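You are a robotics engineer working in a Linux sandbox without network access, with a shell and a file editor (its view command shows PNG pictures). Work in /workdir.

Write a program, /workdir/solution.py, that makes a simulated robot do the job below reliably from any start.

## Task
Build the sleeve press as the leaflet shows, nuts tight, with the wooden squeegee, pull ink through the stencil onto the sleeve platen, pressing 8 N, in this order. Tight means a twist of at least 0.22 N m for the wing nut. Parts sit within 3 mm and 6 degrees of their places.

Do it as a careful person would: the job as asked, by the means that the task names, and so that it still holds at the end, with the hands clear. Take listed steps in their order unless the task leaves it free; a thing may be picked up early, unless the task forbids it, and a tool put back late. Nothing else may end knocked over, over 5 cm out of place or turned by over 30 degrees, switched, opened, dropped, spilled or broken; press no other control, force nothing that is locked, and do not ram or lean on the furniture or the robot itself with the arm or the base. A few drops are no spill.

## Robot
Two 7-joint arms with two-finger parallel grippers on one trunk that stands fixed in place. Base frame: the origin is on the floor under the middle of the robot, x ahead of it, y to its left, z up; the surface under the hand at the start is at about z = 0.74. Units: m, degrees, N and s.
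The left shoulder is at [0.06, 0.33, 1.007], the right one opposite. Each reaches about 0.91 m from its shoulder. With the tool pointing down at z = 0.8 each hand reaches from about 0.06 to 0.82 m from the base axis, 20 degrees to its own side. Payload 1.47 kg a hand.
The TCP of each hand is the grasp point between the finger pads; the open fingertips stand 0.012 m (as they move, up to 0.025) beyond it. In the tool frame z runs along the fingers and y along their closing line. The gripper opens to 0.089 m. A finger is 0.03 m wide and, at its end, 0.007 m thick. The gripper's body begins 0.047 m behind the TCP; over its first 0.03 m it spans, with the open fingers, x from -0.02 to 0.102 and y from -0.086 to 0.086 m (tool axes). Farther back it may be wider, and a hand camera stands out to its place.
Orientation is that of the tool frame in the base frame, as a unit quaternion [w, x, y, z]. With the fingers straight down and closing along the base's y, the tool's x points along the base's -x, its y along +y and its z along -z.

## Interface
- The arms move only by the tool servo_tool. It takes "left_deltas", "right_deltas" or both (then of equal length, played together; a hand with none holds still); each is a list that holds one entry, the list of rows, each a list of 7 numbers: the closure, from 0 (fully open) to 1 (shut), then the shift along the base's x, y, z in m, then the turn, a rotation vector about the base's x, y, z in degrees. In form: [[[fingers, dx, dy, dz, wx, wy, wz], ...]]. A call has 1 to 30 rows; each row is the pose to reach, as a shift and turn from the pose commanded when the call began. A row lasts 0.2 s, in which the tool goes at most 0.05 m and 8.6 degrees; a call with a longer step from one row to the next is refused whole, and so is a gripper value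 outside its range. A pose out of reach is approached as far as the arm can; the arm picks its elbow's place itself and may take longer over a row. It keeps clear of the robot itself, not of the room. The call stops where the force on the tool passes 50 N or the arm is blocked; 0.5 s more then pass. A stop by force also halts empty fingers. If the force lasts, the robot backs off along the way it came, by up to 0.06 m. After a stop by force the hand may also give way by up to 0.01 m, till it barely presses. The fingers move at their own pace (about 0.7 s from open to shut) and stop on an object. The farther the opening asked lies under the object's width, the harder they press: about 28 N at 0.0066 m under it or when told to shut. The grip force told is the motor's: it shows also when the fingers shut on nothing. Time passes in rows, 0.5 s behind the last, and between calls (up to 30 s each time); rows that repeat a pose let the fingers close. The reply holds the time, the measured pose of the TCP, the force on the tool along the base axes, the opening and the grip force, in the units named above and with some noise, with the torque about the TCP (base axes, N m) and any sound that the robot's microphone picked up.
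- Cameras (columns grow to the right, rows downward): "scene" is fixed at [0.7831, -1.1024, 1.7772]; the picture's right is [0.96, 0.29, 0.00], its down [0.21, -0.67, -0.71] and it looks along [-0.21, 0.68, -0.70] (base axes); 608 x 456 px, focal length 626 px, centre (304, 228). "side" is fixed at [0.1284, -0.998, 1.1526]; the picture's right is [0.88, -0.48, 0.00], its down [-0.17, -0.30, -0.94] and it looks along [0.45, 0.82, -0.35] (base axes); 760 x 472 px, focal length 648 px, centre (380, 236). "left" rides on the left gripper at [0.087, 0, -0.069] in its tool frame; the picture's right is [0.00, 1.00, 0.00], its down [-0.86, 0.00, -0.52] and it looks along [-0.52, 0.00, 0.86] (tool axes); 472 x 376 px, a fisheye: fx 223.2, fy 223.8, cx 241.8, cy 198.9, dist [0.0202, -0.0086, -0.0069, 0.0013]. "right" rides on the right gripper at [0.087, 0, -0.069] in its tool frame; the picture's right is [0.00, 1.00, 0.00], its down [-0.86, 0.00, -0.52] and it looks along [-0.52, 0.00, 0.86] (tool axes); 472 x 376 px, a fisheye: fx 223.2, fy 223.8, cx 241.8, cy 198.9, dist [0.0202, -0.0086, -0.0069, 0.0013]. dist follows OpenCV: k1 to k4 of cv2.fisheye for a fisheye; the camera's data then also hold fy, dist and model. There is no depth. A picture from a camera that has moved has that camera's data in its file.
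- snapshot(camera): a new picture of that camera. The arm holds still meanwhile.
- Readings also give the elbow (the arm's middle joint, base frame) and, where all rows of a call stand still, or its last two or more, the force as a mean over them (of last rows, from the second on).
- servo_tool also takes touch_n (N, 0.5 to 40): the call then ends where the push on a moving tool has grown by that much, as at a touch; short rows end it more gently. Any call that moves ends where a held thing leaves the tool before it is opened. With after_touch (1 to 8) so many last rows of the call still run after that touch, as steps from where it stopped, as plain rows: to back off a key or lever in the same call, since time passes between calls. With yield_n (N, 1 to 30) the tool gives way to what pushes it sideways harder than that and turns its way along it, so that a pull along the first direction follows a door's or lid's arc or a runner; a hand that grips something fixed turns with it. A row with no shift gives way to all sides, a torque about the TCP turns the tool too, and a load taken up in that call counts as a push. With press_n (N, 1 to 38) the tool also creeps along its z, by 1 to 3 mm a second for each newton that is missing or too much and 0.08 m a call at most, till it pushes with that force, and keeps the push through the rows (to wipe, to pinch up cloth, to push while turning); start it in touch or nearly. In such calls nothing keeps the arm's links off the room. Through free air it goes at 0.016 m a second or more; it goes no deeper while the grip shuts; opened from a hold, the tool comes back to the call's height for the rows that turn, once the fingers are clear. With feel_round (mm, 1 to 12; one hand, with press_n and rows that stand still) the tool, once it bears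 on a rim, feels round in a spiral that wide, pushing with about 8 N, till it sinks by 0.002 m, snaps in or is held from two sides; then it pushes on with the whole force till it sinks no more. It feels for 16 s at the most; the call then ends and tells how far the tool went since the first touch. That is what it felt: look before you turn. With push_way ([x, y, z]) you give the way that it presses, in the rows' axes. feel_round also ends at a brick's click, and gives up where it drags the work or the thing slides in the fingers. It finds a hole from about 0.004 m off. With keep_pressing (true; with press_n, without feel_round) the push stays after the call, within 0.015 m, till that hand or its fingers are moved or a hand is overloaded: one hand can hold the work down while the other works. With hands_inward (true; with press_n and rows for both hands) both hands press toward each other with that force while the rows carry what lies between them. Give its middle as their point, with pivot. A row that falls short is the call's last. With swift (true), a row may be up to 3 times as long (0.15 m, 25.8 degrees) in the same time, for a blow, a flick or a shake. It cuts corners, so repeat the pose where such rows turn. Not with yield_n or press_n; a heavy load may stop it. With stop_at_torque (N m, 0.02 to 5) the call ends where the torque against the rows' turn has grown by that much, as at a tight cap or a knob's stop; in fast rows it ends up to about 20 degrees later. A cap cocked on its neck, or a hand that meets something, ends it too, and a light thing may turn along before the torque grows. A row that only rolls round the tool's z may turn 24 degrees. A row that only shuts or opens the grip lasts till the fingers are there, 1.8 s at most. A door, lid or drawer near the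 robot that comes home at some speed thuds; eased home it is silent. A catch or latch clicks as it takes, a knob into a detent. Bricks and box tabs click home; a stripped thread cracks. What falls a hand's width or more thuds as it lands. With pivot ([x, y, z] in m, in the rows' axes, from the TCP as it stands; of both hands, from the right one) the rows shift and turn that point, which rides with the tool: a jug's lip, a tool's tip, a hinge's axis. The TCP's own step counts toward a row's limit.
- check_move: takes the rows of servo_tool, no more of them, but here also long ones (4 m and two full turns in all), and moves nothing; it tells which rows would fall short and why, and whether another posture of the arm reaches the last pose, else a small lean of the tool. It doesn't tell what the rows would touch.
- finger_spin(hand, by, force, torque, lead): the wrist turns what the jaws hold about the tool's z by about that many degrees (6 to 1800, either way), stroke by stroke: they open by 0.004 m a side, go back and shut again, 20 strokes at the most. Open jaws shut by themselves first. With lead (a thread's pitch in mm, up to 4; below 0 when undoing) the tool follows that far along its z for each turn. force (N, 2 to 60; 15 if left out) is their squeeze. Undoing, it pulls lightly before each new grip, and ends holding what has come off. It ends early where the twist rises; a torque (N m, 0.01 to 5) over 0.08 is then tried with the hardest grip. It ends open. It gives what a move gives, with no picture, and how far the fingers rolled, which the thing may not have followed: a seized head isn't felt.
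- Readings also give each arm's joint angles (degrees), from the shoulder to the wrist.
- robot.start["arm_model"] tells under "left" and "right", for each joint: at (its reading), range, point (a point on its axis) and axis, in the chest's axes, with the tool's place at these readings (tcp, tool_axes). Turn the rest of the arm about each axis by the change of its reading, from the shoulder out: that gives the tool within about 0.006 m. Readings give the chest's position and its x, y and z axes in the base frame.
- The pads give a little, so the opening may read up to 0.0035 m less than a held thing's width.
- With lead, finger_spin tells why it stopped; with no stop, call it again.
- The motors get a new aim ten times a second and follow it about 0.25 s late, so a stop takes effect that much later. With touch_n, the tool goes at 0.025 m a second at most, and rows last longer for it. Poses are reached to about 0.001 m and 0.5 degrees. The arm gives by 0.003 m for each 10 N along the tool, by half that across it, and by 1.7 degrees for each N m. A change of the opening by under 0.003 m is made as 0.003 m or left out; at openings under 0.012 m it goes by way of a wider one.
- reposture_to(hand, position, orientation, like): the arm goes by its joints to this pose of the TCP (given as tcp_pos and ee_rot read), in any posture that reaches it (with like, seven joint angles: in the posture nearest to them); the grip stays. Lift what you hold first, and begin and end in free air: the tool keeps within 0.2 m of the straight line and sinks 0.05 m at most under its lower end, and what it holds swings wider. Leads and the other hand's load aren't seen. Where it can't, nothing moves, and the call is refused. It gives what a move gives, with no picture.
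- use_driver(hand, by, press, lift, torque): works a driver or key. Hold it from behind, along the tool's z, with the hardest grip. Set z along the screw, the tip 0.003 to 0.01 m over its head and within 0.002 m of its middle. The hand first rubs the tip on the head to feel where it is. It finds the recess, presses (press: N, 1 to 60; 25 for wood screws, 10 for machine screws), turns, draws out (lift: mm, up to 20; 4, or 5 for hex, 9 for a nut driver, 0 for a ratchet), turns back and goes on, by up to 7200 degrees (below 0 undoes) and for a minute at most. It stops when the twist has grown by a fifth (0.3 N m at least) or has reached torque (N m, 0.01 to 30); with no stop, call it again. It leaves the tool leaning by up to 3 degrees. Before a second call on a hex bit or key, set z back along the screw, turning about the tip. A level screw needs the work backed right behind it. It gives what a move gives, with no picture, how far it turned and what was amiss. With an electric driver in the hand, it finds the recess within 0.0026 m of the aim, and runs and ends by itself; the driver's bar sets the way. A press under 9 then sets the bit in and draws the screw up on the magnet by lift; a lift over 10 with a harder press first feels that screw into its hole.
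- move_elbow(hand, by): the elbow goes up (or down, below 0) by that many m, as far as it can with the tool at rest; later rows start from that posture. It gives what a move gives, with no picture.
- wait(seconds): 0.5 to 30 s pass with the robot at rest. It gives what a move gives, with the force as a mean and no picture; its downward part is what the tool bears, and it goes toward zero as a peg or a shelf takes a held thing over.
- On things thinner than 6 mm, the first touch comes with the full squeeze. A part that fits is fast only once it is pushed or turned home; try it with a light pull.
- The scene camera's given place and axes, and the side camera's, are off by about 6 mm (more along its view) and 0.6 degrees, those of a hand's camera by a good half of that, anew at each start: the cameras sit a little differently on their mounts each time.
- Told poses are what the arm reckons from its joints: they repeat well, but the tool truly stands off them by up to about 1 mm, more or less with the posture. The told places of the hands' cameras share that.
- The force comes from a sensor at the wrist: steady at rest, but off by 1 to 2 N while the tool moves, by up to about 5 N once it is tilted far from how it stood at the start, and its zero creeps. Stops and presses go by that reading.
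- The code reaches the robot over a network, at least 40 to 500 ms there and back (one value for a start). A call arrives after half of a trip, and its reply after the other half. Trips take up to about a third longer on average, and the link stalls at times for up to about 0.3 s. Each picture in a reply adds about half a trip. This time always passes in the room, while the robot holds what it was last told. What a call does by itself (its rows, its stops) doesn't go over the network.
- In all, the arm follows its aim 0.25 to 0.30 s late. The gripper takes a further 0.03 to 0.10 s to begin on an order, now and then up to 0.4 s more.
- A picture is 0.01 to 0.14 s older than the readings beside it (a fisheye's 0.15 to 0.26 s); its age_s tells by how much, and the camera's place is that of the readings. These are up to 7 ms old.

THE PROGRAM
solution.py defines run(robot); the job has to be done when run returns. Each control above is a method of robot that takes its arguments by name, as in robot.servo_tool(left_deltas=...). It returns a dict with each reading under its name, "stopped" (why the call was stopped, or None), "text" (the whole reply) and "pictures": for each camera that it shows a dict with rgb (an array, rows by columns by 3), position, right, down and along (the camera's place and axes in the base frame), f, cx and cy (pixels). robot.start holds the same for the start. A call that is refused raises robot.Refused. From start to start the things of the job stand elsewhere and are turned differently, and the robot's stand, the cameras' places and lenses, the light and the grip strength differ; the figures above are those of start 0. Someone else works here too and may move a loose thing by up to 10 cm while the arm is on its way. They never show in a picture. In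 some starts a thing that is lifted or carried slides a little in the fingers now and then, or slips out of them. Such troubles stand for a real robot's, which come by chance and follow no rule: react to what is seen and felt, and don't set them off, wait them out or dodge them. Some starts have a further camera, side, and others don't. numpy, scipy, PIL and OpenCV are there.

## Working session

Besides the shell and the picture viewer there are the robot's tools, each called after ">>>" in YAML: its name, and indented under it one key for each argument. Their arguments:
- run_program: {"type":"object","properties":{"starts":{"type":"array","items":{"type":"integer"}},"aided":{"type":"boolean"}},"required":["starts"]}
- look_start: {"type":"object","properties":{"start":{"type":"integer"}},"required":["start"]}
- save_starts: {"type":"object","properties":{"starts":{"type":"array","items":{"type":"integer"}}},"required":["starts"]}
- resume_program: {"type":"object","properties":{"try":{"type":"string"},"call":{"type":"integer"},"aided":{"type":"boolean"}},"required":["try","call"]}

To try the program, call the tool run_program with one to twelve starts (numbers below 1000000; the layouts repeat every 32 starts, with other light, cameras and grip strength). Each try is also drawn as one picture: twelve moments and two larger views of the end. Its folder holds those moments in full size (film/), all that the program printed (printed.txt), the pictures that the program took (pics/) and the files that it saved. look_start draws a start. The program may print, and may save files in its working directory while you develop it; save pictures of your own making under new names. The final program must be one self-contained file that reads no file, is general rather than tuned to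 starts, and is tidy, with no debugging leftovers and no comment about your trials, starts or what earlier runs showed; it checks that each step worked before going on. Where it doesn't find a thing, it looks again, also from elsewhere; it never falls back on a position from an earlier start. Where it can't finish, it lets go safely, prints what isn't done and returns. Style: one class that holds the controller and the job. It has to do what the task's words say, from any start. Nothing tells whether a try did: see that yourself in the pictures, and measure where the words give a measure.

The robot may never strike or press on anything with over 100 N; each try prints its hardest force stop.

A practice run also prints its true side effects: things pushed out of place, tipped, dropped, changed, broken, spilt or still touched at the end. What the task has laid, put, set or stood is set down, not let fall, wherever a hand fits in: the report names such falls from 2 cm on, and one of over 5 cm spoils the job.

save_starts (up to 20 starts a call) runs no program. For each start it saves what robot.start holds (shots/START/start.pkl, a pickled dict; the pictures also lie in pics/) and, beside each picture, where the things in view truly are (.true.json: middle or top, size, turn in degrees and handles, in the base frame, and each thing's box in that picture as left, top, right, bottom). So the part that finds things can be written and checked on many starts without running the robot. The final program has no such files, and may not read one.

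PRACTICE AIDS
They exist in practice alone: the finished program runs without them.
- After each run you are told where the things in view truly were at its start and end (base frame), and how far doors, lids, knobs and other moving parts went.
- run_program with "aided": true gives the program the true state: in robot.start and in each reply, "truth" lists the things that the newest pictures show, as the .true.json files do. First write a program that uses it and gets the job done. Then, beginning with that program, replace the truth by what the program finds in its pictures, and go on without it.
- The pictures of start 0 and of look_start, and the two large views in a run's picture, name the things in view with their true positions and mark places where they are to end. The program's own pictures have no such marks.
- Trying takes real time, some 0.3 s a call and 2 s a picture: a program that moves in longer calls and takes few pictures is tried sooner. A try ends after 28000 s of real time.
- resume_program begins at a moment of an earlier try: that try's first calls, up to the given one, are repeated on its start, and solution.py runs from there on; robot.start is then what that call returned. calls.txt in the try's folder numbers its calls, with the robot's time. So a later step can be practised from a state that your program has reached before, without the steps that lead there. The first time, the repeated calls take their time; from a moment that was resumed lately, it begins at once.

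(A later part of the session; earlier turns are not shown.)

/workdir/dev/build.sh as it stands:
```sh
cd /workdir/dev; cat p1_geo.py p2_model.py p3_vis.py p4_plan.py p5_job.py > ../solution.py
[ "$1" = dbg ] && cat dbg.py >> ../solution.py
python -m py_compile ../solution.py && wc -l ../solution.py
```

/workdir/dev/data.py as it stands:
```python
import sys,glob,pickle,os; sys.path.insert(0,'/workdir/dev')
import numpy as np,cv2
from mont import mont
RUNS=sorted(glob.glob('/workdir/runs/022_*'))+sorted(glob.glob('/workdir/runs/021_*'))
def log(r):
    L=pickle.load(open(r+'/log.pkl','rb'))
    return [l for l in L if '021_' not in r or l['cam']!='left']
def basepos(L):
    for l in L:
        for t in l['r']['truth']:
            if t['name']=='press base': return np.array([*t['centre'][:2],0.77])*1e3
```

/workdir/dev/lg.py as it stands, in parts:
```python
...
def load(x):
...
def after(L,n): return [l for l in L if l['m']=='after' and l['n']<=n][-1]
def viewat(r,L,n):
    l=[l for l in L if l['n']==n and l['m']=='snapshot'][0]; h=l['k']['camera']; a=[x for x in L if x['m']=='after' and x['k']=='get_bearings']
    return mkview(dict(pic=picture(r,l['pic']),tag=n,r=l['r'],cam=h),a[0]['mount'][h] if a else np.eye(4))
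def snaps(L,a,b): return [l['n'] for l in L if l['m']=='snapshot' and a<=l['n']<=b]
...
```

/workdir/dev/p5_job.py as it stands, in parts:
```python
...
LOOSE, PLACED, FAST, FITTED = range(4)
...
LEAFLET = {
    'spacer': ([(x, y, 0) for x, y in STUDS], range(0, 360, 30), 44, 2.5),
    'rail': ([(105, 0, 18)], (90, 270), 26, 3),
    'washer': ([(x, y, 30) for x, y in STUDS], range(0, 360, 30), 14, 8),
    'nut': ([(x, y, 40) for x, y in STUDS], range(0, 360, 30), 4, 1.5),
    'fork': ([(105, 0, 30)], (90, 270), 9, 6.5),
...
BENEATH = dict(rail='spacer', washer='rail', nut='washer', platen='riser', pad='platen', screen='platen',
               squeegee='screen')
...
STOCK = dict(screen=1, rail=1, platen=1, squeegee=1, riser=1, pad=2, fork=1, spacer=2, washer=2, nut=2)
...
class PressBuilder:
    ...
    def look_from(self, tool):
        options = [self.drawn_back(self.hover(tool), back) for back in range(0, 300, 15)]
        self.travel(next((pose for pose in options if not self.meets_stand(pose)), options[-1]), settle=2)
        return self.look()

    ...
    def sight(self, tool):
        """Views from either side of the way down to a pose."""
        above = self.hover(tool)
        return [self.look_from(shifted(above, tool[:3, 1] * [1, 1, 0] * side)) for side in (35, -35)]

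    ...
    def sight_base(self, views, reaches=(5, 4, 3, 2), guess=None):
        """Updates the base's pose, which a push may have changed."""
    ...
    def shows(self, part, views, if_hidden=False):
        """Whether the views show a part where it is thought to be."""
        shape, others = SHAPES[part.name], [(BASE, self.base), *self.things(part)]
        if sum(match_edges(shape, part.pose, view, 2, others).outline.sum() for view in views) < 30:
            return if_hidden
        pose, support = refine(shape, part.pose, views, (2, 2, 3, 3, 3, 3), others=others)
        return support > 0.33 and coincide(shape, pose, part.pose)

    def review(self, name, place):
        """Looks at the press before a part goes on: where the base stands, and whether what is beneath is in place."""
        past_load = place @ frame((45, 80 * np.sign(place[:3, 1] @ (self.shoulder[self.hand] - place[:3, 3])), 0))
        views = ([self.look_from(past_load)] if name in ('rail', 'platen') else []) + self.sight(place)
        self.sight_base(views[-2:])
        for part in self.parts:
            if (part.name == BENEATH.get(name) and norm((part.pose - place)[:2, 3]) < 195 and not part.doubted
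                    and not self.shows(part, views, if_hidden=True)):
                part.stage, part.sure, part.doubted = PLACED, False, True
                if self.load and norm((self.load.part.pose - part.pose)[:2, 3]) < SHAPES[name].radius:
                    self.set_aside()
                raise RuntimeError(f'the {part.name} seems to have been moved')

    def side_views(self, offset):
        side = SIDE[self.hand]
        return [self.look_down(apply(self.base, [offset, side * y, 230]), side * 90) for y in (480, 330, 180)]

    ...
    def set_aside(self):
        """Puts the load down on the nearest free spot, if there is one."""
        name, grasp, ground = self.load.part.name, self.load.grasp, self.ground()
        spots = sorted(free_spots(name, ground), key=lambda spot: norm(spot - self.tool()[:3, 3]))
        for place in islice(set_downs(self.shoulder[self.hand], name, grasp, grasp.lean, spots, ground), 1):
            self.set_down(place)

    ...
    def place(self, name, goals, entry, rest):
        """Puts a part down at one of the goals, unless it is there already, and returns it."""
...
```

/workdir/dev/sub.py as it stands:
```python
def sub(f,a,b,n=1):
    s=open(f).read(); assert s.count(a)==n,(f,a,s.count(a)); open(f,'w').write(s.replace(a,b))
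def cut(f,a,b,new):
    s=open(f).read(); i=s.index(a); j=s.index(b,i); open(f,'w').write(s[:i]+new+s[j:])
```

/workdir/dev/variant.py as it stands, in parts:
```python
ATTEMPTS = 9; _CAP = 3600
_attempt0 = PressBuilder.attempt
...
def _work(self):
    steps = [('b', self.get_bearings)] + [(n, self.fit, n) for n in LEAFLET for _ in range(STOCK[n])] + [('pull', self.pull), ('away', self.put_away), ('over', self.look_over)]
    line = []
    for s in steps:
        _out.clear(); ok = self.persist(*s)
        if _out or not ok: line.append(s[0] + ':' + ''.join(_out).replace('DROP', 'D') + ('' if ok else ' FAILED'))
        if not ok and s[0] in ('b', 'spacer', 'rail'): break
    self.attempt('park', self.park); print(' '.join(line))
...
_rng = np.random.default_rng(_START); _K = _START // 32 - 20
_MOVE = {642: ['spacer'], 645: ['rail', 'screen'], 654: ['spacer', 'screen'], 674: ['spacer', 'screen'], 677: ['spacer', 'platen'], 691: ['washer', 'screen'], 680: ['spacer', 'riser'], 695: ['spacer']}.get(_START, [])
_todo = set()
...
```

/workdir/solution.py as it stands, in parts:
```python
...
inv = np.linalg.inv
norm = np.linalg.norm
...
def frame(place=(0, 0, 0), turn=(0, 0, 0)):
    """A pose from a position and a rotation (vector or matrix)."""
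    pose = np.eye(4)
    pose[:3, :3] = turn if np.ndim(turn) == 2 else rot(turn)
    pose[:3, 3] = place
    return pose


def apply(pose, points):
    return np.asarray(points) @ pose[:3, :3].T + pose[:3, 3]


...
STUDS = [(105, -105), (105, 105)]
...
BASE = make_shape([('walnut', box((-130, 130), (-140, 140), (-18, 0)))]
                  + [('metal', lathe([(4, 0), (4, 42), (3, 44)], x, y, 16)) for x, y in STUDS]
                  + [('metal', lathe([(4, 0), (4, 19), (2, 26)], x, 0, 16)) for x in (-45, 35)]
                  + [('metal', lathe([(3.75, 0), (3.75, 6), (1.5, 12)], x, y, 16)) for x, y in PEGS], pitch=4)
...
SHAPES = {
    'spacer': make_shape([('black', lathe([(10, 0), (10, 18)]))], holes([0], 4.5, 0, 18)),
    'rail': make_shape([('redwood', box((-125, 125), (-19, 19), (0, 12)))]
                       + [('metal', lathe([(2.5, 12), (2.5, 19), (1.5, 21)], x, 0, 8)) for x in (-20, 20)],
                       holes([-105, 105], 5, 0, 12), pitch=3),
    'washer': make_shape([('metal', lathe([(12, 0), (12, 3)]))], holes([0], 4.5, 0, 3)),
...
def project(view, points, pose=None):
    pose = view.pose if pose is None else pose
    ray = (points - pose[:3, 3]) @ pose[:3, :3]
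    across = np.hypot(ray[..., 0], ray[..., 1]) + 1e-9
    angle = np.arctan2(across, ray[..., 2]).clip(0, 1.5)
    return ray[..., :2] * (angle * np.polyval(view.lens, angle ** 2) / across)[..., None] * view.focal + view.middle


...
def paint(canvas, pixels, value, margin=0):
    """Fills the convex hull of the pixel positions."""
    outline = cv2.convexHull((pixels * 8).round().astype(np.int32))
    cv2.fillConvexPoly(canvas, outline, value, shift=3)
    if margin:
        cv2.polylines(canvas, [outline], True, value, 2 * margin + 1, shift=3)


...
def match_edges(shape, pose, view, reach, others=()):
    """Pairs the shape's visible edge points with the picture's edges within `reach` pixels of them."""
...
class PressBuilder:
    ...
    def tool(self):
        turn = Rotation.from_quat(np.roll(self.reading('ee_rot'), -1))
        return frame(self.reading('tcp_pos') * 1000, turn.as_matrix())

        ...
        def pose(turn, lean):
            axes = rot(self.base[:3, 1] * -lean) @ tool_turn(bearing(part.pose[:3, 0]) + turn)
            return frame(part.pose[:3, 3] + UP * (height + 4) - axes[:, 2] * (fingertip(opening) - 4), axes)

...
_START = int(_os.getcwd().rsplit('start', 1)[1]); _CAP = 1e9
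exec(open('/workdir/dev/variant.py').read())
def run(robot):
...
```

```bash
cd /workdir && cp dev/final_037.txt solution.py; for s in 654 677 680 695; do echo == $s; grep -n "MOVED\|SETBACK\|refine shows\|STAGING" runs/043_start$s/trace.txt | cut -c1-175 | head -34; done
```

```text
== 654
202: 219.1 #98   refine shows moved [ 0.3 -0.3  1.3] turn [0.3 0.9 0.3] sup 0.79 vs rail spacer [-0.2 -0.8  1.2] t0
210: 247.9 #111  MOVED spacer <20.9 -79.4 31.0|7>
240: 321.3 #149   refine shows moved [0.  0.5 1.4] turn [0.2 0.  0.1] sup 0.47 vs rail spacer [-0.8  0.4  1.3] t0
263: 397.3 #188   refine shows moved [ 0.2  0.  -5.6] turn [ 3.2  0.4 -0.1] sup 0.72 vs register rail [ 1.2 -0.4  1.8] t5
278: 412.3 #195  SETBACK rail it does not sit in its place
292: 440.5 #211  refine shows moved [-0.2  0.8 -1.2] turn [-0.6 -0.1  0. ] sup 0.13 vs rail spacer [ 81.9 -24.9  -1.4] t0
296: 453.8 #216  SETBACK rail the spacer seems to have been moved
345: 524.3 #257   refine shows moved [-0.6 -0.   1.5] turn [ 0.6  0.1 -0.1] sup 0.63 vs rail spacer [-0.7 -0.1  1.4] t0
362: 550.7 #273  SETBACK rail stopped in row 5 (left hand): the held thing left the tool; the commanded pose is now the measured one
546: 673.3 #323   refine shows moved [-0.  -0.3  0.7] turn [-0.1 -1.2  0. ] sup 0.79 vs register rail [-0.7  0.3  1.1] t0
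560: 703.1 #338  refine shows moved [ 0.3 -1.   0.7] turn [-0.1 -0.8 -0. ] sup 0.70 vs register rail [ 0.1 -0.3  1.1] t0
568: 721.6 #349   refine shows moved [ 0.2 -0.4  1.5] turn [-0.1 -0.2  0. ] sup 0.74 vs rail washer [ 0.2 -1.   1.9] t0
597: 791.4 #386  refine shows moved [-0.1 -0.5  0.9] turn [-0.  -1.  -0.1] sup 0.75 vs register rail [-0.6  0.   1.3] t0
605: 810.5 #397   refine shows moved [-1.  -0.2  0.8] turn [1.  1.  0.1] sup 0.80 vs rail washer [-0.4  0.2  1.3] t0
666: 936.2 #463  refine shows moved [-0.8 -0.8  1.6] turn [ 0.8 -0.2 -0. ] sup 0.80 vs rail washer [-0.1 -0.3  2. ] t0
792:1258.9 #625  refine shows moved [-0.4 -0.5  1.3] turn [0.3 0.3 0. ] sup 0.76 vs rail washer [0.2 0.1 1.7] t0
1003:1637.4 #814   refine shows moved [0.6 0.  0.9] turn [-0.3  0.2 -0.3] sup 0.81 vs platen riser [-0.1 -0.1  0.3] t0
1016:1662.4 #830  refine shows moved [ 1.7 -0.2  0.8] turn [-0.7  0.3 -0.1] sup 0.86 vs platen riser [-0.  -0.2  0.2] t0
1024:1681.4 #840   refine shows moved [ 1.3 -0.3  1.3] turn [ 0.9  0.3 -0. ] sup 0.61 vs sleeve platen [ 1.3 -1.3  1.2] t0
1061:1760.7 #882  refine shows moved [ 0.8 -0.6  2.5] turn [-1.8 -0.  -0.1] sup 0.72 vs sleeve platen [ 0.1 -1.2  2.4] t0
1119:1885.3 #948  refine shows moved [ 1.  -0.5  2.2] turn [ 2.   0.3 -0.4] sup 0.65 vs sleeve platen [ 0.5 -0.4  2.1] t0
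1137:1929.0 #976  refine shows moved [ 0.5 -0.8  0.9] turn [ 1.1 -0.1 -0.1] sup 0.65 vs sleeve platen [ 0.1 -0.6  0.8] t0
1149:1966.2 #996   refine shows moved [ 1.6 -0.9  0.3] turn [-0.2  0.1  0.4] sup 0.67 vs sleeve screen [-0.1 -0.6  0.2] t0
1157:1986.9 #1009  MOVED screen <4.4 -2.2 81.5|1>
1181:2031.4 #1031   refine shows moved [-0.3  1.1  0.5] turn [ 0.3 -1.8 -0.7] sup 0.20 vs sleeve platen [ 8.2  0.4 16.4] t0
1183:2031.4 #1031  SETBACK pull the screen seems to have been moved
1210:2056.9 #1042  SETBACK pull it is not where it was
1268:2133.3 #1072  SETBACK pull it is not where it was
1304:2199.1 #1096  SETBACK pull it is not where it was
1354:2268.5 #1126  SETBACK pull it is not where it was
1411:2359.4 #1164  SETBACK pull it is not where it was
1469:2430.0 #1194  SETBACK pull it is not where it was
1550:2539.2 #1240  SETBACK pull it is not where it was
1618:2658.4 #1296  SETBACK pull it is not where it was
== 677
262: 182.5 #96   refine shows moved [ 0.6 -0.1  1.8] turn [-0.1  0.5 -0.7] sup 0.87 vs rail spacer [-0.6  2.5  1.9] t0
270: 206.9 #109  MOVED spacer <57.2 -53.1 28.8|0>
290: 233.5 #127  SETBACK spacer the grip missed
323: 288.8 #165   refine shows moved [0.3 0.6 2.1] turn [-0.4  0.1 -0.2] sup 0.67 vs rail spacer [-1.5  1.7  2.3] t0
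336: 313.5 #181  refine shows moved [-0.3  0.1  2.5] turn [ 0.1 -0.2 -0. ] sup 0.67 vs rail spacer [-1.9  1.7  2.6] t0
348: 350.0 #203   refine shows moved [-0.1 -0.6 -5.5] turn [ 4.1  2.6 -0.3] sup 0.65 vs register rail [-0.7  1.9  2.1] t5
364: 356.3 #209  SETBACK rail it does not sit in its place
378: 384.7 #225  refine shows moved [-0.8 -0.2  1.6] turn [ 0.1 -0.2  0.1] sup 0.54 vs rail spacer [-1.4  1.3  1.7] t0
400: 473.3 #274   refine shows moved [ 0.1 -0.3 -4.1] turn [2.2 3.3 0.4] sup 0.46 vs register rail [-0.2  1.8  3.6] t5
414: 480.5 #280  SETBACK rail it does not sit in its place
428: 504.9 #296  refine shows moved [-0.5 -0.4  1.3] turn [-0.2  0.1  0. ] sup 0.58 vs rail spacer [-1.1  2.1  1.5] t0
436: 526.3 #310   refine shows moved [-0.4 -0.6 -5.8] turn [ 4.2 -3.2 -0.3] sup 0.64 vs register rail [-1.6  1.9  1.9] t5
450: 533.1 #316  SETBACK rail it does not sit in its place
647: 620.7 #350  refine shows moved [-0.9 -0.8  1.6] turn [ 0.3 -0.2 -0.1] sup 0.58 vs rail spacer [-0.9  2.   1.8] t0
657: 649.8 #369   refine shows moved [-0.6 -0.3 -5.6] turn [ 3.8 -2.3  0. ] sup 0.59 vs register rail [-1.   2.5  2.1] t5
671: 657.0 #375  SETBACK rail it does not sit in its place
685: 679.6 #391  refine shows moved [-0.3 -0.9  2.1] turn [-0.1 -0.1  0.1] sup 0.55 vs rail spacer [-1.5  1.9  2.3] t0
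698: 733.7 #420  SETBACK rail it does not go down
725: 773.4 #448  refine shows moved [-0.5 -0.6  1.9] turn [-0.7  0.3  0.1] sup 0.62 vs rail spacer [-1.3  2.4  2.2] t0
735: 797.5 #463   refine shows moved [-0.1 -0.4 -6.3] turn [4.3 1.  0.1] sup 0.67 vs register rail [-0.6  2.2  1.4] t5
749: 803.8 #469  SETBACK rail it does not sit in its place
763: 827.1 #485  refine shows moved [-0.3 -0.6  1.6] turn [-0.2 -0.2  0. ] sup 0.53 vs rail spacer [-2.   1.8  1.8] t0
777: 871.9 #511   refine shows moved [-0.3 -0.1 -2.2] turn [0.9 4.5 0.1] sup 0.38 vs register rail [-0.1  1.8  5.5] t5
790: 892.5 #525  refine shows moved [-0.5 -0.1  0.1] turn [ 1.2  0.9 -0.1] sup 0.34 vs register rail [-0.6  1.8  7.8] t5
798: 907.2 #536   refine shows moved [-0.9 -0.2 -1.6] turn [1.  0.9 0.1] sup 0.25 vs rail washer [-1.1  2.3 15.1] t5
818: 912.7 #542  SETBACK washer it is not where it was
832: 933.2 #556  refine shows moved [-0.6  0.   0.1] turn [ 1.   0.5 -0.1] sup 0.35 vs register rail [-0.6  2.1  7.8] t5
842: 960.0 #574   refine shows moved [-0.9 -0.4 -0.5] turn [ 0.2 -0.1 -0.1] sup 0.25 vs rail washer [-2.   2.1 13.1] t5
864: 965.5 #580  SETBACK washer it is not where it was
1086:1032.6 #604  SETBACK washer it is not where it was
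1300:1097.7 #628  SETBACK washer it is not where it was
1660:1288.5 #740  SETBACK washer it is not to be seen
1843:1351.2 #764  SETBACK washer it is not where it was
2203:1536.8 #874  SETBACK washer it is not to be seen
== 680
215: 203.1 #96   refine shows moved [-0.2 -0.6  0.8] turn [0.3 0.9 0.7] sup 0.85 vs rail spacer [-0.1 -0.6  0.6] t0
223: 229.2 #109  MOVED spacer <74.8 -71.0 29.0|0>
250: 286.6 #143   refine shows moved [-0.1 -0.4  0.5] turn [ 0.7  0.1 -0.1] sup 0.63 vs rail spacer [-0.1 -1.2  0.2] t0
267: 312.2 #159  SETBACK rail stopped in row 5 (right hand): the held thing left the tool; the commanded pose is now the measured one
292: 356.6 #189  refine shows moved [-0.1 -0.9  0.7] turn [-0.6 -0.  -0. ] sup 0.45 vs rail spacer [ 0.1 -0.9  0.5] t0
304: 399.1 #211   refine shows moved [-0.1 -0.2 -6.9] turn [4.1 1.3 0.2] sup 0.69 vs register rail [ 1.3 -0.5  0.4] t5
316: 407.5 #217  SETBACK rail it does not sit in its place
330: 433.1 #233  refine shows moved [-0.   0.4 -0.1] turn [ 0.7 -0.4  0. ] sup 0.53 vs rail spacer [ 0.9 -0.1 -0.3] t0
342: 474.9 #256   refine shows moved [-0.4 -0.1 -6.4] turn [ 3.8  0.7 -0.2] sup 0.66 vs register rail [ 0.5 -0.6  0.9] t5
354: 483.3 #262  SETBACK rail it does not sit in its place
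540: 578.1 #296  refine shows moved [-0.3 -0.1  0.5] turn [-0.6 -0.2  0. ] sup 0.46 vs rail spacer [ 0.2 -0.2  0.3] t0
554: 626.0 #325   refine shows moved [ 0.1 -0.2 -4.3] turn [ 2.9  0.9 -0.3] sup 0.47 vs register rail [ 0.3 -0.4  3. ] t5
568: 633.7 #331  SETBACK rail it does not sit in its place
582: 658.8 #347  refine shows moved [-0.8 -1.1  1.3] turn [-0.4  0.2  0. ] sup 0.45 vs rail spacer [ 0.7 -0.9  1.1] t0
596: 708.3 #376   refine shows moved [ 0.2 -0.3 -6.4] turn [ 3.7  2.1 -0.1] sup 0.63 vs register rail [ 1.3 -0.6  0.9] t5
610: 716.7 #382  SETBACK rail it does not sit in its place
624: 744.0 #398  refine shows moved [-0.1 -1.2  0. ] turn [-0.6 -0.1 -0.1] sup 0.42 vs rail spacer [ 1.2 -0.3 -0.2] t0
640: 812.7 #438   refine shows moved [-0.4 -0.5 -5.1] turn [ 3.1  2.4 -0.3] sup 0.52 vs register rail [0.8 0.1 2.2] t5
654: 821.2 #444  SETBACK rail it does not sit in its place
668: 848.8 #460  refine shows moved [-0.3 -0.9  1.1] turn [-0.2 -0.2 -0. ] sup 0.46 vs rail spacer [ 0.4 -0.   0.9] t0
686: 931.3 #507   refine shows moved [-0.1 -0.4 -6.1] turn [4.  2.6 0.4] sup 0.56 vs register rail [ 1.  -0.6  1.2] t5
700: 939.0 #513  SETBACK rail it does not sit in its place
883:1033.8 #548  refine shows moved [-0.9 -0.7  1. ] turn [ 0.6 -0.6 -0. ] sup 0.43 vs rail spacer [0.6 0.1 0.8] t0
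901:1100.6 #586   refine shows moved [-0.1 -0.3 -6.4] turn [3.7 3.9 0.4] sup 0.56 vs register rail [ 1.5 -0.1  0.9] t5
915:1108.8 #592  SETBACK rail it does not sit in its place
929:1136.3 #608  refine shows moved [-0.8 -1.   1.3] turn [-0.7 -0.6 -0.2] sup 0.45 vs rail spacer [0.8 0.  1.1] t0
941:1178.3 #630   refine shows moved [ 0.4 -1.2 -5.4] turn [3.2 4.9 0.4] sup 0.46 vs register rail [ 1.2 -1.2  1.9] t5
955:1186.8 #636  SETBACK rail it does not sit in its place
== 695
254: 222.9 #92   refine shows moved [-0.8 -1.2  0.9] turn [0.5 1.6 0.7] sup 0.69 vs rail spacer [-0.7 -0.6  0.9] t0
262: 255.2 #105  MOVED spacer <65.0 -67.8 28.9|0>
309: 386.7 #167   refine shows moved [ 0.1 -0.2  1. ] turn [0.8 0.2 0.2] sup 0.66 vs rail spacer [-0.  -0.7  1. ] t180
341: 492.0 #222   refine shows moved [ 0.3 -0.3 -6. ] turn [ 3.4  3.  -0.1] sup 0.57 vs register rail [ 1.  -0.7  1.5] t5
356: 508.5 #229  SETBACK rail it does not sit in its place
370: 540.1 #245  refine shows moved [-1.2 -0.1 -0.5] turn [ 0.7 -0.3  0. ] sup 0.20 vs rail spacer [ 38.4 -37.8  -0.4] t0
374: 548.0 #247  SETBACK rail something is in the way
495: 804.1 #367  SETBACK rail it does not come to stand where it can be taken
783:1077.2 #489  SETBACK rail it does not come to stand where it can be taken
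873:1294.0 #595  SETBACK rail it does not come to stand where it can be taken
963:1505.2 #701  SETBACK rail it does not come to stand where it can be taken
1054:1721.2 #808  SETBACK rail it does not come to stand where it can be taken
1323:1996.6 #931  SETBACK rail it does not come to stand where it can be taken
1413:2205.2 #1037  SETBACK rail it does not come to stand where it can be taken
```

```bash
cd /workdir/dev && cat > t80.py <<'E'
from lg import *
import sys
r,L=load(sys.argv[1]); n=int(sys.argv[2])
a=after(L,n); B=a['base']; S=snaps(L,0,n)[-3:]; V=[viewat(r,L,k) for k in S]
pts=apply(inv(a['load'][1]),SHAPES[a['load'][0]].edge)
ims=[]
for v in V:
    paint(v.usable,project(v,apply(v.tool,pts)),0,4)
    im=v.image.copy(); im[v.usable==0]*=0.55; im=np.uint8(im)[...,::-1].copy()
    cnt=[]
    for x,y in STUDS:
        P=B@frame((x,y,0)); sh=SHAPES['spacer']
        for p in project(v,apply(P,sh.edge[::6])): cv2.circle(im,tuple(int(c) for c in p),0,(0,0,255),-1)
        cnt.append(int(match_edges(sh,P,v,2,[(BASE,B)]).outline.sum()))
    print(apply(inv(B),v.tool[:3,3]).round(),apply(inv(B),v.pose[:3,3]).round(),cnt); ims.append(im)
cv2.imwrite('/workdir/view/a.png',np.hstack(ims))
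E
bash build.sh >/dev/null; cp ../solution.py /tmp/dev_clean.py; cat mk.py | head -20; python t80.py 043_start680 189; cp final_037.txt ../solution.py
```

```text
import glob
exec(''.join(open(f).read() for f in sorted(glob.glob('/workdir/dev/p[1-5]_*.py'))))
from data import *
def toolpose(r,h):
    w,x,y,z=r[h+'_ee_rot']; return frame(np.array(r[h+'_tcp_pos'])*1e3,Rotation.from_quat([x,y,z,w]).as_matrix())
def mkview(l,mount=np.eye(4)):
    v=make_view(l['pic'],mount); v.tag=l['tag']; v.truth=l['r'].get('truth'); v.h=l['cam']
    if l['cam'] in('left','right'):
        T=toolpose(l['r'],l['cam']); f,r=gripper_boxes(*[l['r'][l['cam']+'_width']*1e3]*2); v.tool=T
        for b in f+r[:5]: paint(v.usable,project(v,apply(T,lattice(b,12))),0,4)
    return v
def crop(v,c,size,px=240,objs=(),gain=1.0,img=None):
    eye=v.pose[:3,3]; z=unit(c-eye); x=unit(np.cross(v.pose[:3,1],z)); y=np.cross(z,x)
    g=(np.arange(px)-px/2+.5)*size/px
    P=c+g[None,:,None]*x+g[:,None,None]*y
    im=cv2.remap(v.image if img is None else img,project(v,P).astype('float32'),None,cv2.INTER_CUBIC)[...,::-1]
    im=(im*gain).clip(0,255).astype('uint8').copy()
    for S,T in objs:
        i,s=visible_edges(S,apply(inv(T),eye)); Q=apply(T,S.edge[i])-eye
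        Q=Q/(Q@z)[:,None]*norm(c-eye)
[ 25.  41. 101.] [ 26. 120. 182.] [0, 52]
[133.  -7. 101.] [133.  72. 182.] [0, 6]
[ 69.  -3. 101.] [ 69.  76. 182.] [0, 18]
```

View /workdir/view/a.png

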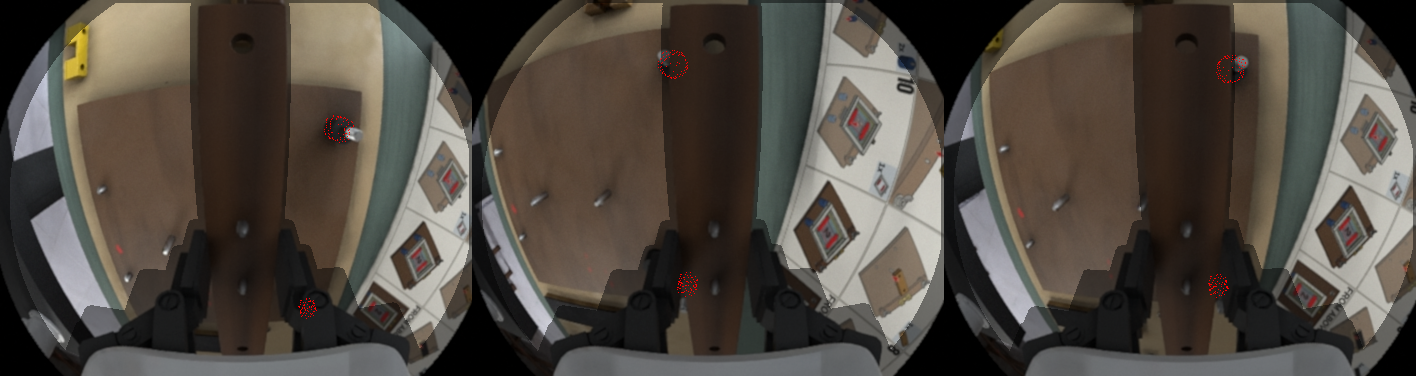

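```bash
cd /workdir/dev && python - <<'E'
from sub import *
cut('p5_job.py', "        past_load = place @ frame((45", "    def side_views(", '''        beneath = [part for part in self.parts
                   if part.name == BENEATH.get(name) and not part.doubted and norm((part.pose - place)[:2, 3]) < 195]
        axes = place[:3, :3]
        past_load = axes @ [-30, 80 * np.sign(axes[:, 1] @ (self.shoulder[self.hand] - place[:3, 3])), 0]
        views = [self.look_from(frame(part.pose[:3, 3] + past_load, axes))
                 for part in beneath if name in ('rail', 'platen')] + self.sight(place)
        self.sight_base(views[-2:])
        for part in beneath:
            if not self.shows(part, views, if_hidden=True):
                part.stage, part.sure, part.doubted = PLACED, False, True
                if self.load and norm((self.load.part.pose - part.pose)[:2, 3]) < SHAPES[name].radius:
                    self.set_aside()
                raise RuntimeError(f'the {part.name} seems to have been moved')

''')
s=open('variant_move.txt').read()
a=s.index('_MOVE = {'); b=s.index('_fit0 =')
s=s[:a]+"""_MOVE = {677: ['spacer'], 680: ['spacer', 'riser'], 695: ['spacer'], 699: ['riser'], 701: ['spacer']}.get(_START, [])
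_todo = set()
"""+s[b:]
s=s.replace("[(n, self.fit, n) for n in LEAFLET for _ in range(STOCK[n])] + [('pull', self.pull), ('away', self.put_away), ('over', self.look_over)]","[(n, self.fit, n) for n in ('spacer', 'rail', 'riser', 'platen') for _ in range(STOCK[n])]").replace("ATTEMPTS = 9; _CAP = 3600","ATTEMPTS = 6; _CAP = 1300")
open('variant.py','w').write(s); open('variant_move3.txt','w').write(s)
E
sed -n '/def review/,/def side_views/p' p5_job.py; head -16 variant.py; bash build.sh dbg
```

```text
    def review(self, name, place):
        """Looks at the press before a part goes on: where the base stands, and whether what is beneath is in place."""
        beneath = [part for part in self.parts
                   if part.name == BENEATH.get(name) and not part.doubted and norm((part.pose - place)[:2, 3]) < 195]
        axes = place[:3, :3]
        past_load = axes @ [-30, 80 * np.sign(axes[:, 1] @ (self.shoulder[self.hand] - place[:3, 3])), 0]
        views = [self.look_from(frame(part.pose[:3, 3] + past_load, axes))
                 for part in beneath if name in ('rail', 'platen')] + self.sight(place)
        self.sight_base(views[-2:])
        for part in beneath:
            if not self.shows(part, views, if_hidden=True):
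                part.stage, part.sure, part.doubted = PLACED, False, True
                if self.load and norm((self.load.part.pose - part.pose)[:2, 3]) < SHAPES[name].radius:
                    self.set_aside()
                raise RuntimeError(f'the {part.name} seems to have been moved')

    def side_views(self, offset):
ATTEMPTS = 6; _CAP = 1300
_attempt0 = PressBuilder.attempt
_out = []
def _attempt(self, name, action, *a):
    try: action(*a); return True
    except (RuntimeError, self.robot.Refused) as e:
        s = str(e); _note('SETBACK', name, s[:150]); _out.append(s if s == 'DROP' else '.'); return False
PressBuilder.attempt = _attempt
def _work(self):
    steps = [('b', self.get_bearings)] + [(n, self.fit, n) for n in ('spacer', 'rail', 'riser', 'platen') for _ in range(STOCK[n])]
    line = []
    for s in steps:
        _out.clear(); ok = self.persist(*s)
        if _out or not ok: line.append(s[0] + ':' + ''.join(_out).replace('DROP', 'D') + ('' if ok else ' FAILED'))
        if not ok and s[0] in ('b', 'spacer', 'rail'): break
    self.attempt('park', self.park); print(' '.join(line))
2019 ../solution.py
```

>>> run_program:
  starts: [677,680,695,699,701]
  aided: true

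```text
start 677: the program ran to its end; ended at 537 s after 336 calls; force stops 0; side effects: none; picture: runs/044_start677/film.png
truly, at the start (base frame, m): rail spacer middle [0.59, -0.42, 0.761], turned 124.0 degrees; rail washer middle [0.631, -0.405, 0.762], turned -90.0 degrees; rail spacer middle [0.409, -0.33, 0.761], turned -76.0 degrees; rail washer middle [0.631, -0.461, 0.762], turned -90.0 degrees; register rail middle [0.696, -0.345, 0.762], turned -90.0 degrees; platen riser middle [0.571, -0.337, 0.761], turned -90.0 degrees; sleeve platen middle [0.571, -0.248, 0.758], turned -90.0 degrees; sleeve screen middle [0.615, 0.315, 0.769], turned -90.0 degrees; wing nut middle [0.41, -0.389, 0.76], turned 139.0 degrees; screen pad middle [0.427, 0.133, 0.767], turned -19.0 degrees; wing nut middle [0.492, -0.487, 0.76], turned 150.0 degrees; screen pad middle [0.405, 0.357, 0.767], turned -64.0 degrees; register fork middle [0.403, 0.237, 0.758], turned -165.0 degrees; wooden squeegee middle [0.536, 0.145, 0.789], turned 148.0 degrees; press base middle [0.571, -0.04, 0.783], turned -90.0 degrees; press board middle [0.571, -0.04, 0.755], turned -90.0 degrees
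truly, at the end (base frame, m): rail spacer middle [0.675, 0.065, 0.779], turned 135.0 degrees; rail washer middle [0.631, -0.405, 0.762], turned -90.0 degrees; rail spacer middle [0.675, -0.144, 0.779], turned -86.0 degrees; rail washer middle [0.631, -0.461, 0.762], turned -90.0 degrees; register rail middle [0.675, -0.039, 0.798], turned -90.0 degrees; platen riser middle [0.565, -0.039, 0.779], turned -90.0 degrees; sleeve platen middle [0.565, -0.039, 0.793], turned -90.0 degrees; sleeve screen middle [0.615, 0.315, 0.769], turned -90.0 degrees; wing nut middle [0.41, -0.389, 0.76], turned 139.0 degrees; screen pad middle [0.427, 0.133, 0.767], turned -19.0 degrees; wing nut middle [0.492, -0.486, 0.76], turned 150.0 degrees; screen pad middle [0.406, 0.358, 0.767], turned -34.0 degrees; register fork middle [0.402, 0.236, 0.758], turned -166.0 degrees; wooden squeegee middle [0.536, 0.145, 0.789], turned 148.0 degrees
rail:. riser:.
t=537 calls=336 pics=88 cpu=53 mem=274

start 680: the program ran to its end; ended at 781 s after 430 calls; force stops 0; side effects: none; picture: runs/044_start680/film.png
truly, at the start (base frame, m): rail spacer middle [0.499, -0.426, 0.761], turned -132.0 degrees; rail washer middle [0.631, -0.355, 0.762], turned -90.0 degrees; rail spacer middle [0.518, -0.334, 0.761], turned -163.0 degrees; rail washer middle [0.631, -0.411, 0.762], turned -90.0 degrees; register rail middle [0.758, -0.269, 0.761], turned 3.0 degrees; platen riser middle [0.423, -0.359, 0.761], turned 173.0 degrees; sleeve platen middle [0.498, -0.203, 0.758], turned 88.0 degrees; sleeve screen middle [0.615, 0.365, 0.769], turned -90.0 degrees; wing nut middle [0.57, -0.313, 0.76], turned -50.0 degrees; screen pad middle [0.408, 0.288, 0.767],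 turned -170.0 degrees; wing nut middle [0.616, -0.169, 0.76], turned 154.0 degrees; screen pad middle [0.477, 0.395, 0.767], turned -116.0 degrees; register fork middle [0.432, 0.208, 0.76], turned -90.0 degrees; wooden squeegee middle [0.611, 0.22, 0.789], turned -90.0 degrees; press base middle [0.571, 0.01, 0.783], turned -90.0 degrees; red t-shirt middle [0.61, -0.687, 0.766], its own corners (two of the hem, then the upper outer ends) [[0.603, -0.705, 0.741], [0.661, -0.671, 0.741], [0.697, -0.649, 0.745], [0.537, -0.753, 0.741]], the middle of its top edge [0.725, -0.686, 0.741], 24% lying open
truly, at the end (base frame, m): rail spacer middle [0.676, 0.115, 0.779], turned -56.0 degrees; rail washer middle [0.631, -0.355, 0.762], turned -90.0 degrees; rail spacer middle [0.675, -0.094, 0.779], turned -157.0 degrees; rail washer middle [0.631, -0.411, 0.762], turned -90.0 degrees; register rail middle [0.675, 0.01, 0.798], turned 90.0 degrees; platen riser middle [0.566, 0.01, 0.779], turned 90.0 degrees; sleeve platen middle [0.566, 0.009, 0.793], turned 90.0 degrees; sleeve screen middle [0.615, 0.365, 0.769], turned -90.0 degrees; wing nut middle [0.572, -0.315, 0.76], turned -50.0 degrees; screen pad middle [0.408, 0.285, 0.767], turned -90.0 degrees; wing nut middle [0.618, -0.17, 0.76], turned 154.0 degrees; screen pad middle [0.478, 0.395, 0.767], turned -49.0 degrees; register fork middle [0.432, 0.208, 0.76], turned -90.0 degrees; wooden squeegee middle [0.611, 0.22, 0.789], turned -90.0 degrees
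spacer:. rail:. platen:.
t=781 calls=430 pics=112 cpu=63 mem=275

start 695: the program ran to its end; ended at 865 s after 406 calls; force stops 0; side effects: none; picture: runs/044_start695/film.png
truly, at the start (base frame, m): rail spacer middle [0.382, -0.129, 0.749], turned 87.0 degrees; rail washer middle [0.631, -0.305, 0.762], turned -90.0 degrees; rail spacer middle [0.435, -0.305, 0.761], turned 166.0 degrees; rail washer middle [0.631, -0.361, 0.762], turned -90.0 degrees; register rail middle [0.786, -0.256, 0.759], turned -2.0 degrees; platen riser middle [0.571, -0.237, 0.761], turned -90.0 degrees; sleeve platen middle [0.571, -0.148, 0.758], turned -90.0 degrees; sleeve screen middle [0.615, 0.415, 0.769], turned -90.0 degrees; wing nut middle [0.528, -0.384, 0.76], turned 0.0 degrees; screen pad middle [0.464, 0.417, 0.767], turned -63.0 degrees; wing nut middle [0.451, -0.397, 0.749], turned -139.0 degrees; screen pad middle [0.409, 0.344, 0.767], turned 97.0 degrees; register fork middle [0.568, 0.276, 0.76], turned -111.0 degrees; wooden squeegee middle [0.44, 0.507, 0.789], turned -20.0 degrees; press base middle [0.571, 0.06, 0.783], turned -90.0 degrees; press board middle [0.571, 0.06, 0.755], turned -90.0 degrees
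truly, at the end (base frame, m): rail spacer middle [0.676, 0.165, 0.779], turned -105.0 degrees; rail washer middle [0.631, -0.305, 0.762], turned -90.0 degrees; rail spacer middle [0.675, -0.044, 0.779], turned 174.0 degrees; rail washer middle [0.631, -0.361, 0.762], turned -90.0 degrees; register rail middle [0.676, 0.061, 0.798], turned 90.0 degrees; platen riser middle [0.567, 0.06, 0.779], turned -90.0 degrees; sleeve platen middle [0.566, 0.06, 0.793], turned -90.0 degrees; sleeve screen middle [0.615, 0.415, 0.769], turned -90.0 degrees; wing nut middle [0.531, -0.384, 0.76], turned 0.0 degrees; screen pad middle [0.467, 0.416, 0.767], turned -13.0 degrees; wing nut middle [0.451, -0.397, 0.749], turned -139.0 degrees; screen pad middle [0.409, 0.347, 0.767], turned 82.0 degrees; register fork middle [0.568, 0.276, 0.76], turned -111.0 degrees; wooden squeegee middle [0.44, 0.507, 0.789], turned -20.0 degrees
spacer:. rail:..
t=865 calls=406 pics=108 cpu=58 mem=273

start 699: the program ran to its end; ended at 654 s after 371 calls; force stops 0; side effects: none; picture: runs/044_start699/film.png
truly, at the start (base frame, m): rail spacer middle [0.273, -0.287, 0.761], turned -152.0 degrees; rail washer middle [0.481, -0.455, 0.762], turned -90.0 degrees; rail spacer middle [0.246, -0.357, 0.749], turned -90.0 degrees; rail washer middle [0.481, -0.511, 0.762], turned -90.0 degrees; register rail middle [0.64, -0.411, 0.759], turned 149.0 degrees; platen riser middle [0.414, -0.331, 0.761], turned 94.0 degrees; sleeve platen middle [0.267, -0.517, 0.758], turned 7.0 degrees; sleeve screen middle [0.465, 0.265, 0.769], turned -90.0 degrees; wing nut middle [0.424, -0.527, 0.76], turned 140.0 degrees; screen pad middle [0.312, 0.342, 0.767], turned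 -107.0 degrees; wing nut middle [0.472, -0.281, 0.76], turned 18.0 degrees; screen pad middle [0.28, 0.085, 0.767], turned 78.0 degrees; register fork middle [0.257, 0.222, 0.758], turned 165.0 degrees; wooden squeegee middle [0.384, 0.127, 0.789], turned 24.0 degrees; press base middle [0.421, -0.09, 0.783], turned -90.0 degrees; press board middle [0.421, -0.09, 0.755], turned -90.0 degrees
truly, at the end (base frame, m): rail spacer middle [0.527, -0.194, 0.779], turned -163.0 degrees; rail washer middle [0.481, -0.455, 0.762], turned -90.0 degrees; rail spacer middle [0.526, 0.015, 0.779], turned -62.0 degrees; rail washer middle [0.481, -0.511, 0.762], turned -90.0 degrees; register rail middle [0.526, -0.09, 0.798], turned -89.0 degrees; platen riser middle [0.416, -0.09, 0.779], turned 90.0 degrees; sleeve platen middle [0.417, -0.09, 0.793], turned 90.0 degrees; sleeve screen middle [0.465, 0.265, 0.769], turned -90.0 degrees; wing nut middle [0.426, -0.528, 0.76], turned 140.0 degrees; screen pad middle [0.314, 0.341, 0.767], turned -25.0 degrees; wing nut middle [0.47, -0.282, 0.76], turned 18.0 degrees; screen pad middle [0.279, 0.085, 0.767], turned 170.0 degrees; register fork middle [0.256, 0.222, 0.758], turned 163.0 degrees; wooden squeegee middle [0.384, 0.127, 0.789], turned 24.0 degrees
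platen:.
t=654 calls=371 pics=87 cpu=59 mem=279

start 701: the program ran to its end; ended at 586 s after 364 calls; force stops 0; side effects: none; picture: runs/044_start701/film.png
truly, at the start (base frame, m): rail spacer middle [0.271, -0.141, 0.761], turned 71.0 degrees; rail washer middle [0.481, -0.305, 0.762], turned -90.0 degrees; rail spacer middle [0.425, -0.371, 0.761], turned -8.0 degrees; rail washer middle [0.481, -0.361, 0.762], turned -90.0 degrees; register rail middle [0.631, -0.266, 0.759], turned -145.0 degrees; platen riser middle [0.35, -0.322, 0.761], turned 22.0 degrees; sleeve platen middle [0.421, -0.148, 0.758], turned -90.0 degrees; sleeve screen middle [0.465, 0.415, 0.769], turned -90.0 degrees; wing nut middle [0.275, -0.397, 0.75], turned 130.0 degrees; screen pad middle [0.408, 0.28, 0.767], turned 8.0 degrees; wing nut middle [0.336, -0.218, 0.76], turned -55.0 degrees; screen pad middle [0.355, 0.298, 0.767], turned -2.0 degrees; register fork middle [0.323, 0.407, 0.76], turned -70.0 degrees; wooden squeegee middle [0.26, 0.252, 0.789], turned -155.0 degrees; press leaflet middle [0.724, 0.051, 0.873], turned -93.0 degrees; press base middle [0.421, 0.06, 0.783], turned -90.0 degrees
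truly, at the end (base frame, m): rail spacer middle [0.525, -0.045, 0.779], turned 87.0 degrees; rail washer middle [0.481, -0.305, 0.762], turned -90.0 degrees; rail spacer middle [0.525, 0.165, 0.779], turned -8.0 degrees; rail washer middle [0.481, -0.361, 0.762], turned -90.0 degrees; register rail middle [0.525, 0.061, 0.798], turned -90.0 degrees; platen riser middle [0.416, 0.06, 0.779], turned 90.0 degrees; sleeve platen middle [0.415, 0.06, 0.793], turned -89.0 degrees; sleeve screen middle [0.465, 0.415, 0.769], turned -90.0 degrees; wing nut middle [0.275, -0.398, 0.749], turned 130.0 degrees; screen pad middle [0.408, 0.277, 0.767], turned -82.0 degrees; wing nut middle [0.337, -0.22, 0.76], turned -55.0 degrees; screen pad middle [0.354, 0.297, 0.767], turned -92.0 degrees; register fork middle [0.323, 0.407, 0.76], turned -70.0 degrees; wooden squeegee middle [0.26, 0.252, 0.789], turned -155.0 degrees; red t-shirt middle [0.46, -0.637, 0.766], its own corners (two of the hem, then the upper outer ends) [[0.453, -0.655, 0.741], [0.511, -0.621, 0.741], [0.547, -0.599, 0.745], [0.387, -0.703, 0.741]], the middle of its top edge [0.575, -0.636, 0.741], 24% lying open
rail:.
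t=586 calls=364 pics=83 cpu=51 mem=275
```

```bash
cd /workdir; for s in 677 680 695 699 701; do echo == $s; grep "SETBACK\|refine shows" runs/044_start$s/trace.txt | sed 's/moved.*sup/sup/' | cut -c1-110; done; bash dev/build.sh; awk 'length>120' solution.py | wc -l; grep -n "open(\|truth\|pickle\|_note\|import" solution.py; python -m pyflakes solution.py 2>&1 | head
```

```text
== 677
 177.3 #92   refine shows sup 0.92 vs rail spacer [-0.3  2.   1.1] t0
 257.0 #142   refine shows sup 0.64 vs rail spacer [-1.   2.1  2.7] t0
 281.8 #160  refine shows sup 0.12 vs rail spacer [ 48.  -49.7   0.5] t0
 281.8 #160  SETBACK rail the spacer seems to have been moved
 363.3 #213   refine shows sup 0.92 vs rail spacer [-0.9  2.1  0.6] t0
 392.8 #235  refine shows sup 0.65 vs rail spacer [-1.4  2.1  1.7] t0
 421.3 #253   refine shows sup 0.79 vs register rail [-0.8  2.2  1.7] t0
 443.2 #269  SETBACK riser the grip missed
 495.8 #308   refine shows sup 0.79 vs platen riser [-0.5  1.7  1.3] t0
 517.2 #324  refine shows sup 0.94 vs platen riser [-0.7  1.8  0.7] t0
 533.3 #335   refine shows sup 0.65 vs sleeve platen [-0.2  1.6  1.7] t0
== 680
 186.3 #86   refine shows sup 0.86 vs rail spacer [ 0.7 -0.7  1. ] t0
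 243.7 #117  SETBACK spacer the grip missed
 319.1 #160   refine shows sup 0.55 vs rail spacer [ 0.8 -0.2  1. ] t0
 357.5 #184  refine shows sup 0.45 vs rail spacer [0.9 0.5 1.9] t0
 357.5 #184  refine shows sup 0.17 vs rail spacer [ 33.6 -33.4  -0.7] t0
 357.5 #184  SETBACK rail the spacer seems to have been moved
 456.6 #240   refine shows sup 0.78 vs rail spacer [ 1.1 -0.6  1.6] t0
 492.6 #263  refine shows sup 0.45 vs rail spacer [ 0.  -0.6  1.3] t0
 544.4 #292   refine shows sup 0.71 vs register rail [0.7 0.2 0.9] t0
 602.7 #324   refine shows sup 0.85 vs platen riser [ 0.5 -0.2  0.2] t0
 657.0 #355  refine shows sup 0.08 vs press base [-5.6 -0.6 -4.7] t0
 657.0 #355  SETBACK platen the riser seems to have been moved
 728.4 #398   refine shows sup 0.86 vs platen riser [ 0.7 -0.3  0.8] t0
 776.4 #429   refine shows sup 0.54 vs sleeve platen [ 1.  -0.2  1.4] t0
== 695
 177.8 #72  SETBACK spacer the grip missed
 256.4 #113   refine shows sup 0.60 vs rail spacer [ 0.  -0.1  1.1] t0
 419.4 #185   refine shows sup 0.58 vs rail spacer [-0.2 -0.4  0.7] t180
 469.4 #210  refine shows sup 0.20 vs rail spacer [ 39.8 -35.   -1. ] t0
 469.4 #210  SETBACK rail the spacer seems to have been moved
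 564.8 #256   refine shows sup 0.65 vs rail spacer [-0.1 -0.8  0.8] t0
 605.6 #278  refine shows sup 0.31 vs rail spacer [-0.6 -0.6  0.2] t180
 605.6 #278  SETBACK rail the spacer seems to have been moved
 643.2 #294   refine shows sup 0.53 vs rail spacer [ 0.  -0.3  0.9] t180
 746.4 #345   refine shows sup 0.61 vs register rail [ 0.1 -1.4  0.7] t0
 811.0 #378   refine shows sup 0.77 vs platen riser [-0.6 -0.3  0.9] t0
 838.8 #394  refine shows sup 0.90 vs platen riser [-0.5 -0.7  0.9] t0
 859.4 #405   refine shows sup 0.46 vs sleeve platen [-0.1 -1.2  0.9] t0
== 699
 189.2 #92   refine shows sup 0.87 vs rail spacer [-0.1  1.5  1.1] t0
 297.3 #155   refine shows sup 0.76 vs rail spacer [-0.7  0.7  1.3] t180
 334.3 #179  refine shows sup 0.51 vs rail spacer [-0.1  0.3  0.1] t0
 334.3 #179  refine shows sup 0.63 vs rail spacer [-1.1  0.5  0.9] t180
 420.1 #231   refine shows sup 0.79 vs register rail [-0.8  0.4  1.2] t0
 471.5 #263   refine shows sup 0.91 vs platen riser [-0.6  1.1  0.3] t0
 527.9 #294  refine shows sup 0.10 vs press base [-6.5  0.7 -5.3] t0
 527.9 #294  SETBACK platen the riser seems to have been moved
 601.6 #339   refine shows sup 0.92 vs platen riser [-0.3  0.9  0.4] t0
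 650.3 #370   refine shows sup 0.71 vs sleeve platen [-0.3  0.8  0.8] t0
== 701
 178.2 #95   refine shows sup 0.90 vs rail spacer [ 0.3 -0.5 -0.1] t0
 253.2 #143   refine shows sup 0.68 vs rail spacer [1.1 0.5 2. ] t0
 289.4 #169  refine shows sup 0.62 vs rail spacer [1.5 0.1 0.9] t0
 289.4 #169  refine shows sup 0.14 vs rail spacer [63.4 57.1 18.4] t0
 289.4 #169  SETBACK rail the spacer seems to have been moved
 363.3 #215   refine shows sup 0.86 vs rail spacer [ 1.2 -0.4  0.7] t0
 397.2 #239  refine shows sup 0.62 vs rail spacer [ 1.4 -0.1  1.8] t0
 480.0 #291   refine shows sup 0.83 vs register rail [ 1.3 -0.5  1.2] t0
 527.3 #323   refine shows sup 0.85 vs platen riser [ 1.1 -0.   0.8] t0
 547.3 #339  refine shows sup 0.98 vs platen riser [ 1.1  0.  -0.1] t0
 581.6 #363   refine shows sup 0.69 vs sleeve platen [1.8 0.3 1. ] t0
1947 ../solution.py
0
7:import re
8:from contextlib import suppress
9:from functools import lru_cache
10:from itertools import islice, product
11:from types import SimpleNamespace
13:import cv2
14:import numpy as np
15:from scipy.spatial import ConvexHull
16:from scipy.spatial.transform import Rotation
python3.13: No module named pyflakes
```

```bash
cd /workdir/dev && python - <<'E'
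import pickle,numpy as np
o=sum((pickle.load(open(f'/tmp/ben{i}.pkl','rb')) for i in (0,1)),[])
for nm in ('spacer','rail','washer','riser','platen','screen'):
    p=[e[5] for e in o if e[0]=='pos' and e[2]==nm and e[7]>=30]; n=[e[5] for e in o if e[0]=='neg' and e[2]==nm and e[7]>=30 and e[6]]
    print(nm,len(p),np.round(sorted(p)[:4],2),'neg',len(n),np.round(sorted(n)[-5:],2))
E
```

```text
spacer 7 [0.36 0.38 0.39 0.4 ] neg 99 [0.22 0.24 0.24 0.25 0.25]
rail 128 [0.5  0.51 0.52 0.55] neg 31 [0.25 0.28 0.29 0.3  0.48]
washer 109 [0.41 0.44 0.44 0.45] neg 93 [0.42 0.45 0.46 0.46 0.46]
riser 6 [0.93 0.95 0.96 0.97] neg 32 [0.15 0.16 0.16 0.16 0.17]
platen 100 [0.12 0.17 0.2  0.25] neg 32 [0.16 0.16 0.17 0.17 0.19]
screen 47 [0.52 0.52 0.53 0.53] neg 24 [0.22 0.22 0.23 0.24 0.26]
```

```bash
cd /workdir/dev && python - <<'E'
import pickle,numpy as np
o=sum((pickle.load(open(f'/tmp/ben{i}.pkl','rb')) for i in (0,1)),[])
for e in o:
    if e[0]=='pos' and e[2]=='platen' and e[7]>=30 and (e[5]<0.42 or not e[6]): print(e[1:5],round(e[5],2),e[6:9],round(e[9]),round(e[10],1))
E
cp ../solution.py final_045.txt; python - <<'E'
import ast,re
src=open('/workdir/solution.py').read(); t=ast.parse(src)
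names=[n.name for n in ast.walk(t) if isinstance(n,(ast.FunctionDef,ast.ClassDef))]+[x.id for n in t.body if isinstance(n,ast.Assign) for x in ast.walk(n.targets[0]) if isinstance(x,ast.Name)]
print('unused:',[n for n in names if len(re.findall(r'\b'+n+r'\b',src))<2])
E
```

```text
('pad', 'platen', '593', 870) 0.26 (True, 221, 334) 119 1.0
('pad', 'platen', '588', 781) 0.5 (False, 270, 384) 119 0.8
('pad', 'platen', '610', 690) 0.12 (True, 272, 384) 119 45.1
('pad', 'platen', '610', 753) 0.17 (True, 221, 334) 118 71.3
('pad', 'platen', '610', 814) 0.25 (True, 102, 430) 118 93.1
('pad', 'platen', '610', 891) 0.26 (True, 235, 334) 119 95.1
('screen', 'platen', '610', 914) 0.2 (True, 415, 430) 65 94.8
unused: ['__init__']
```

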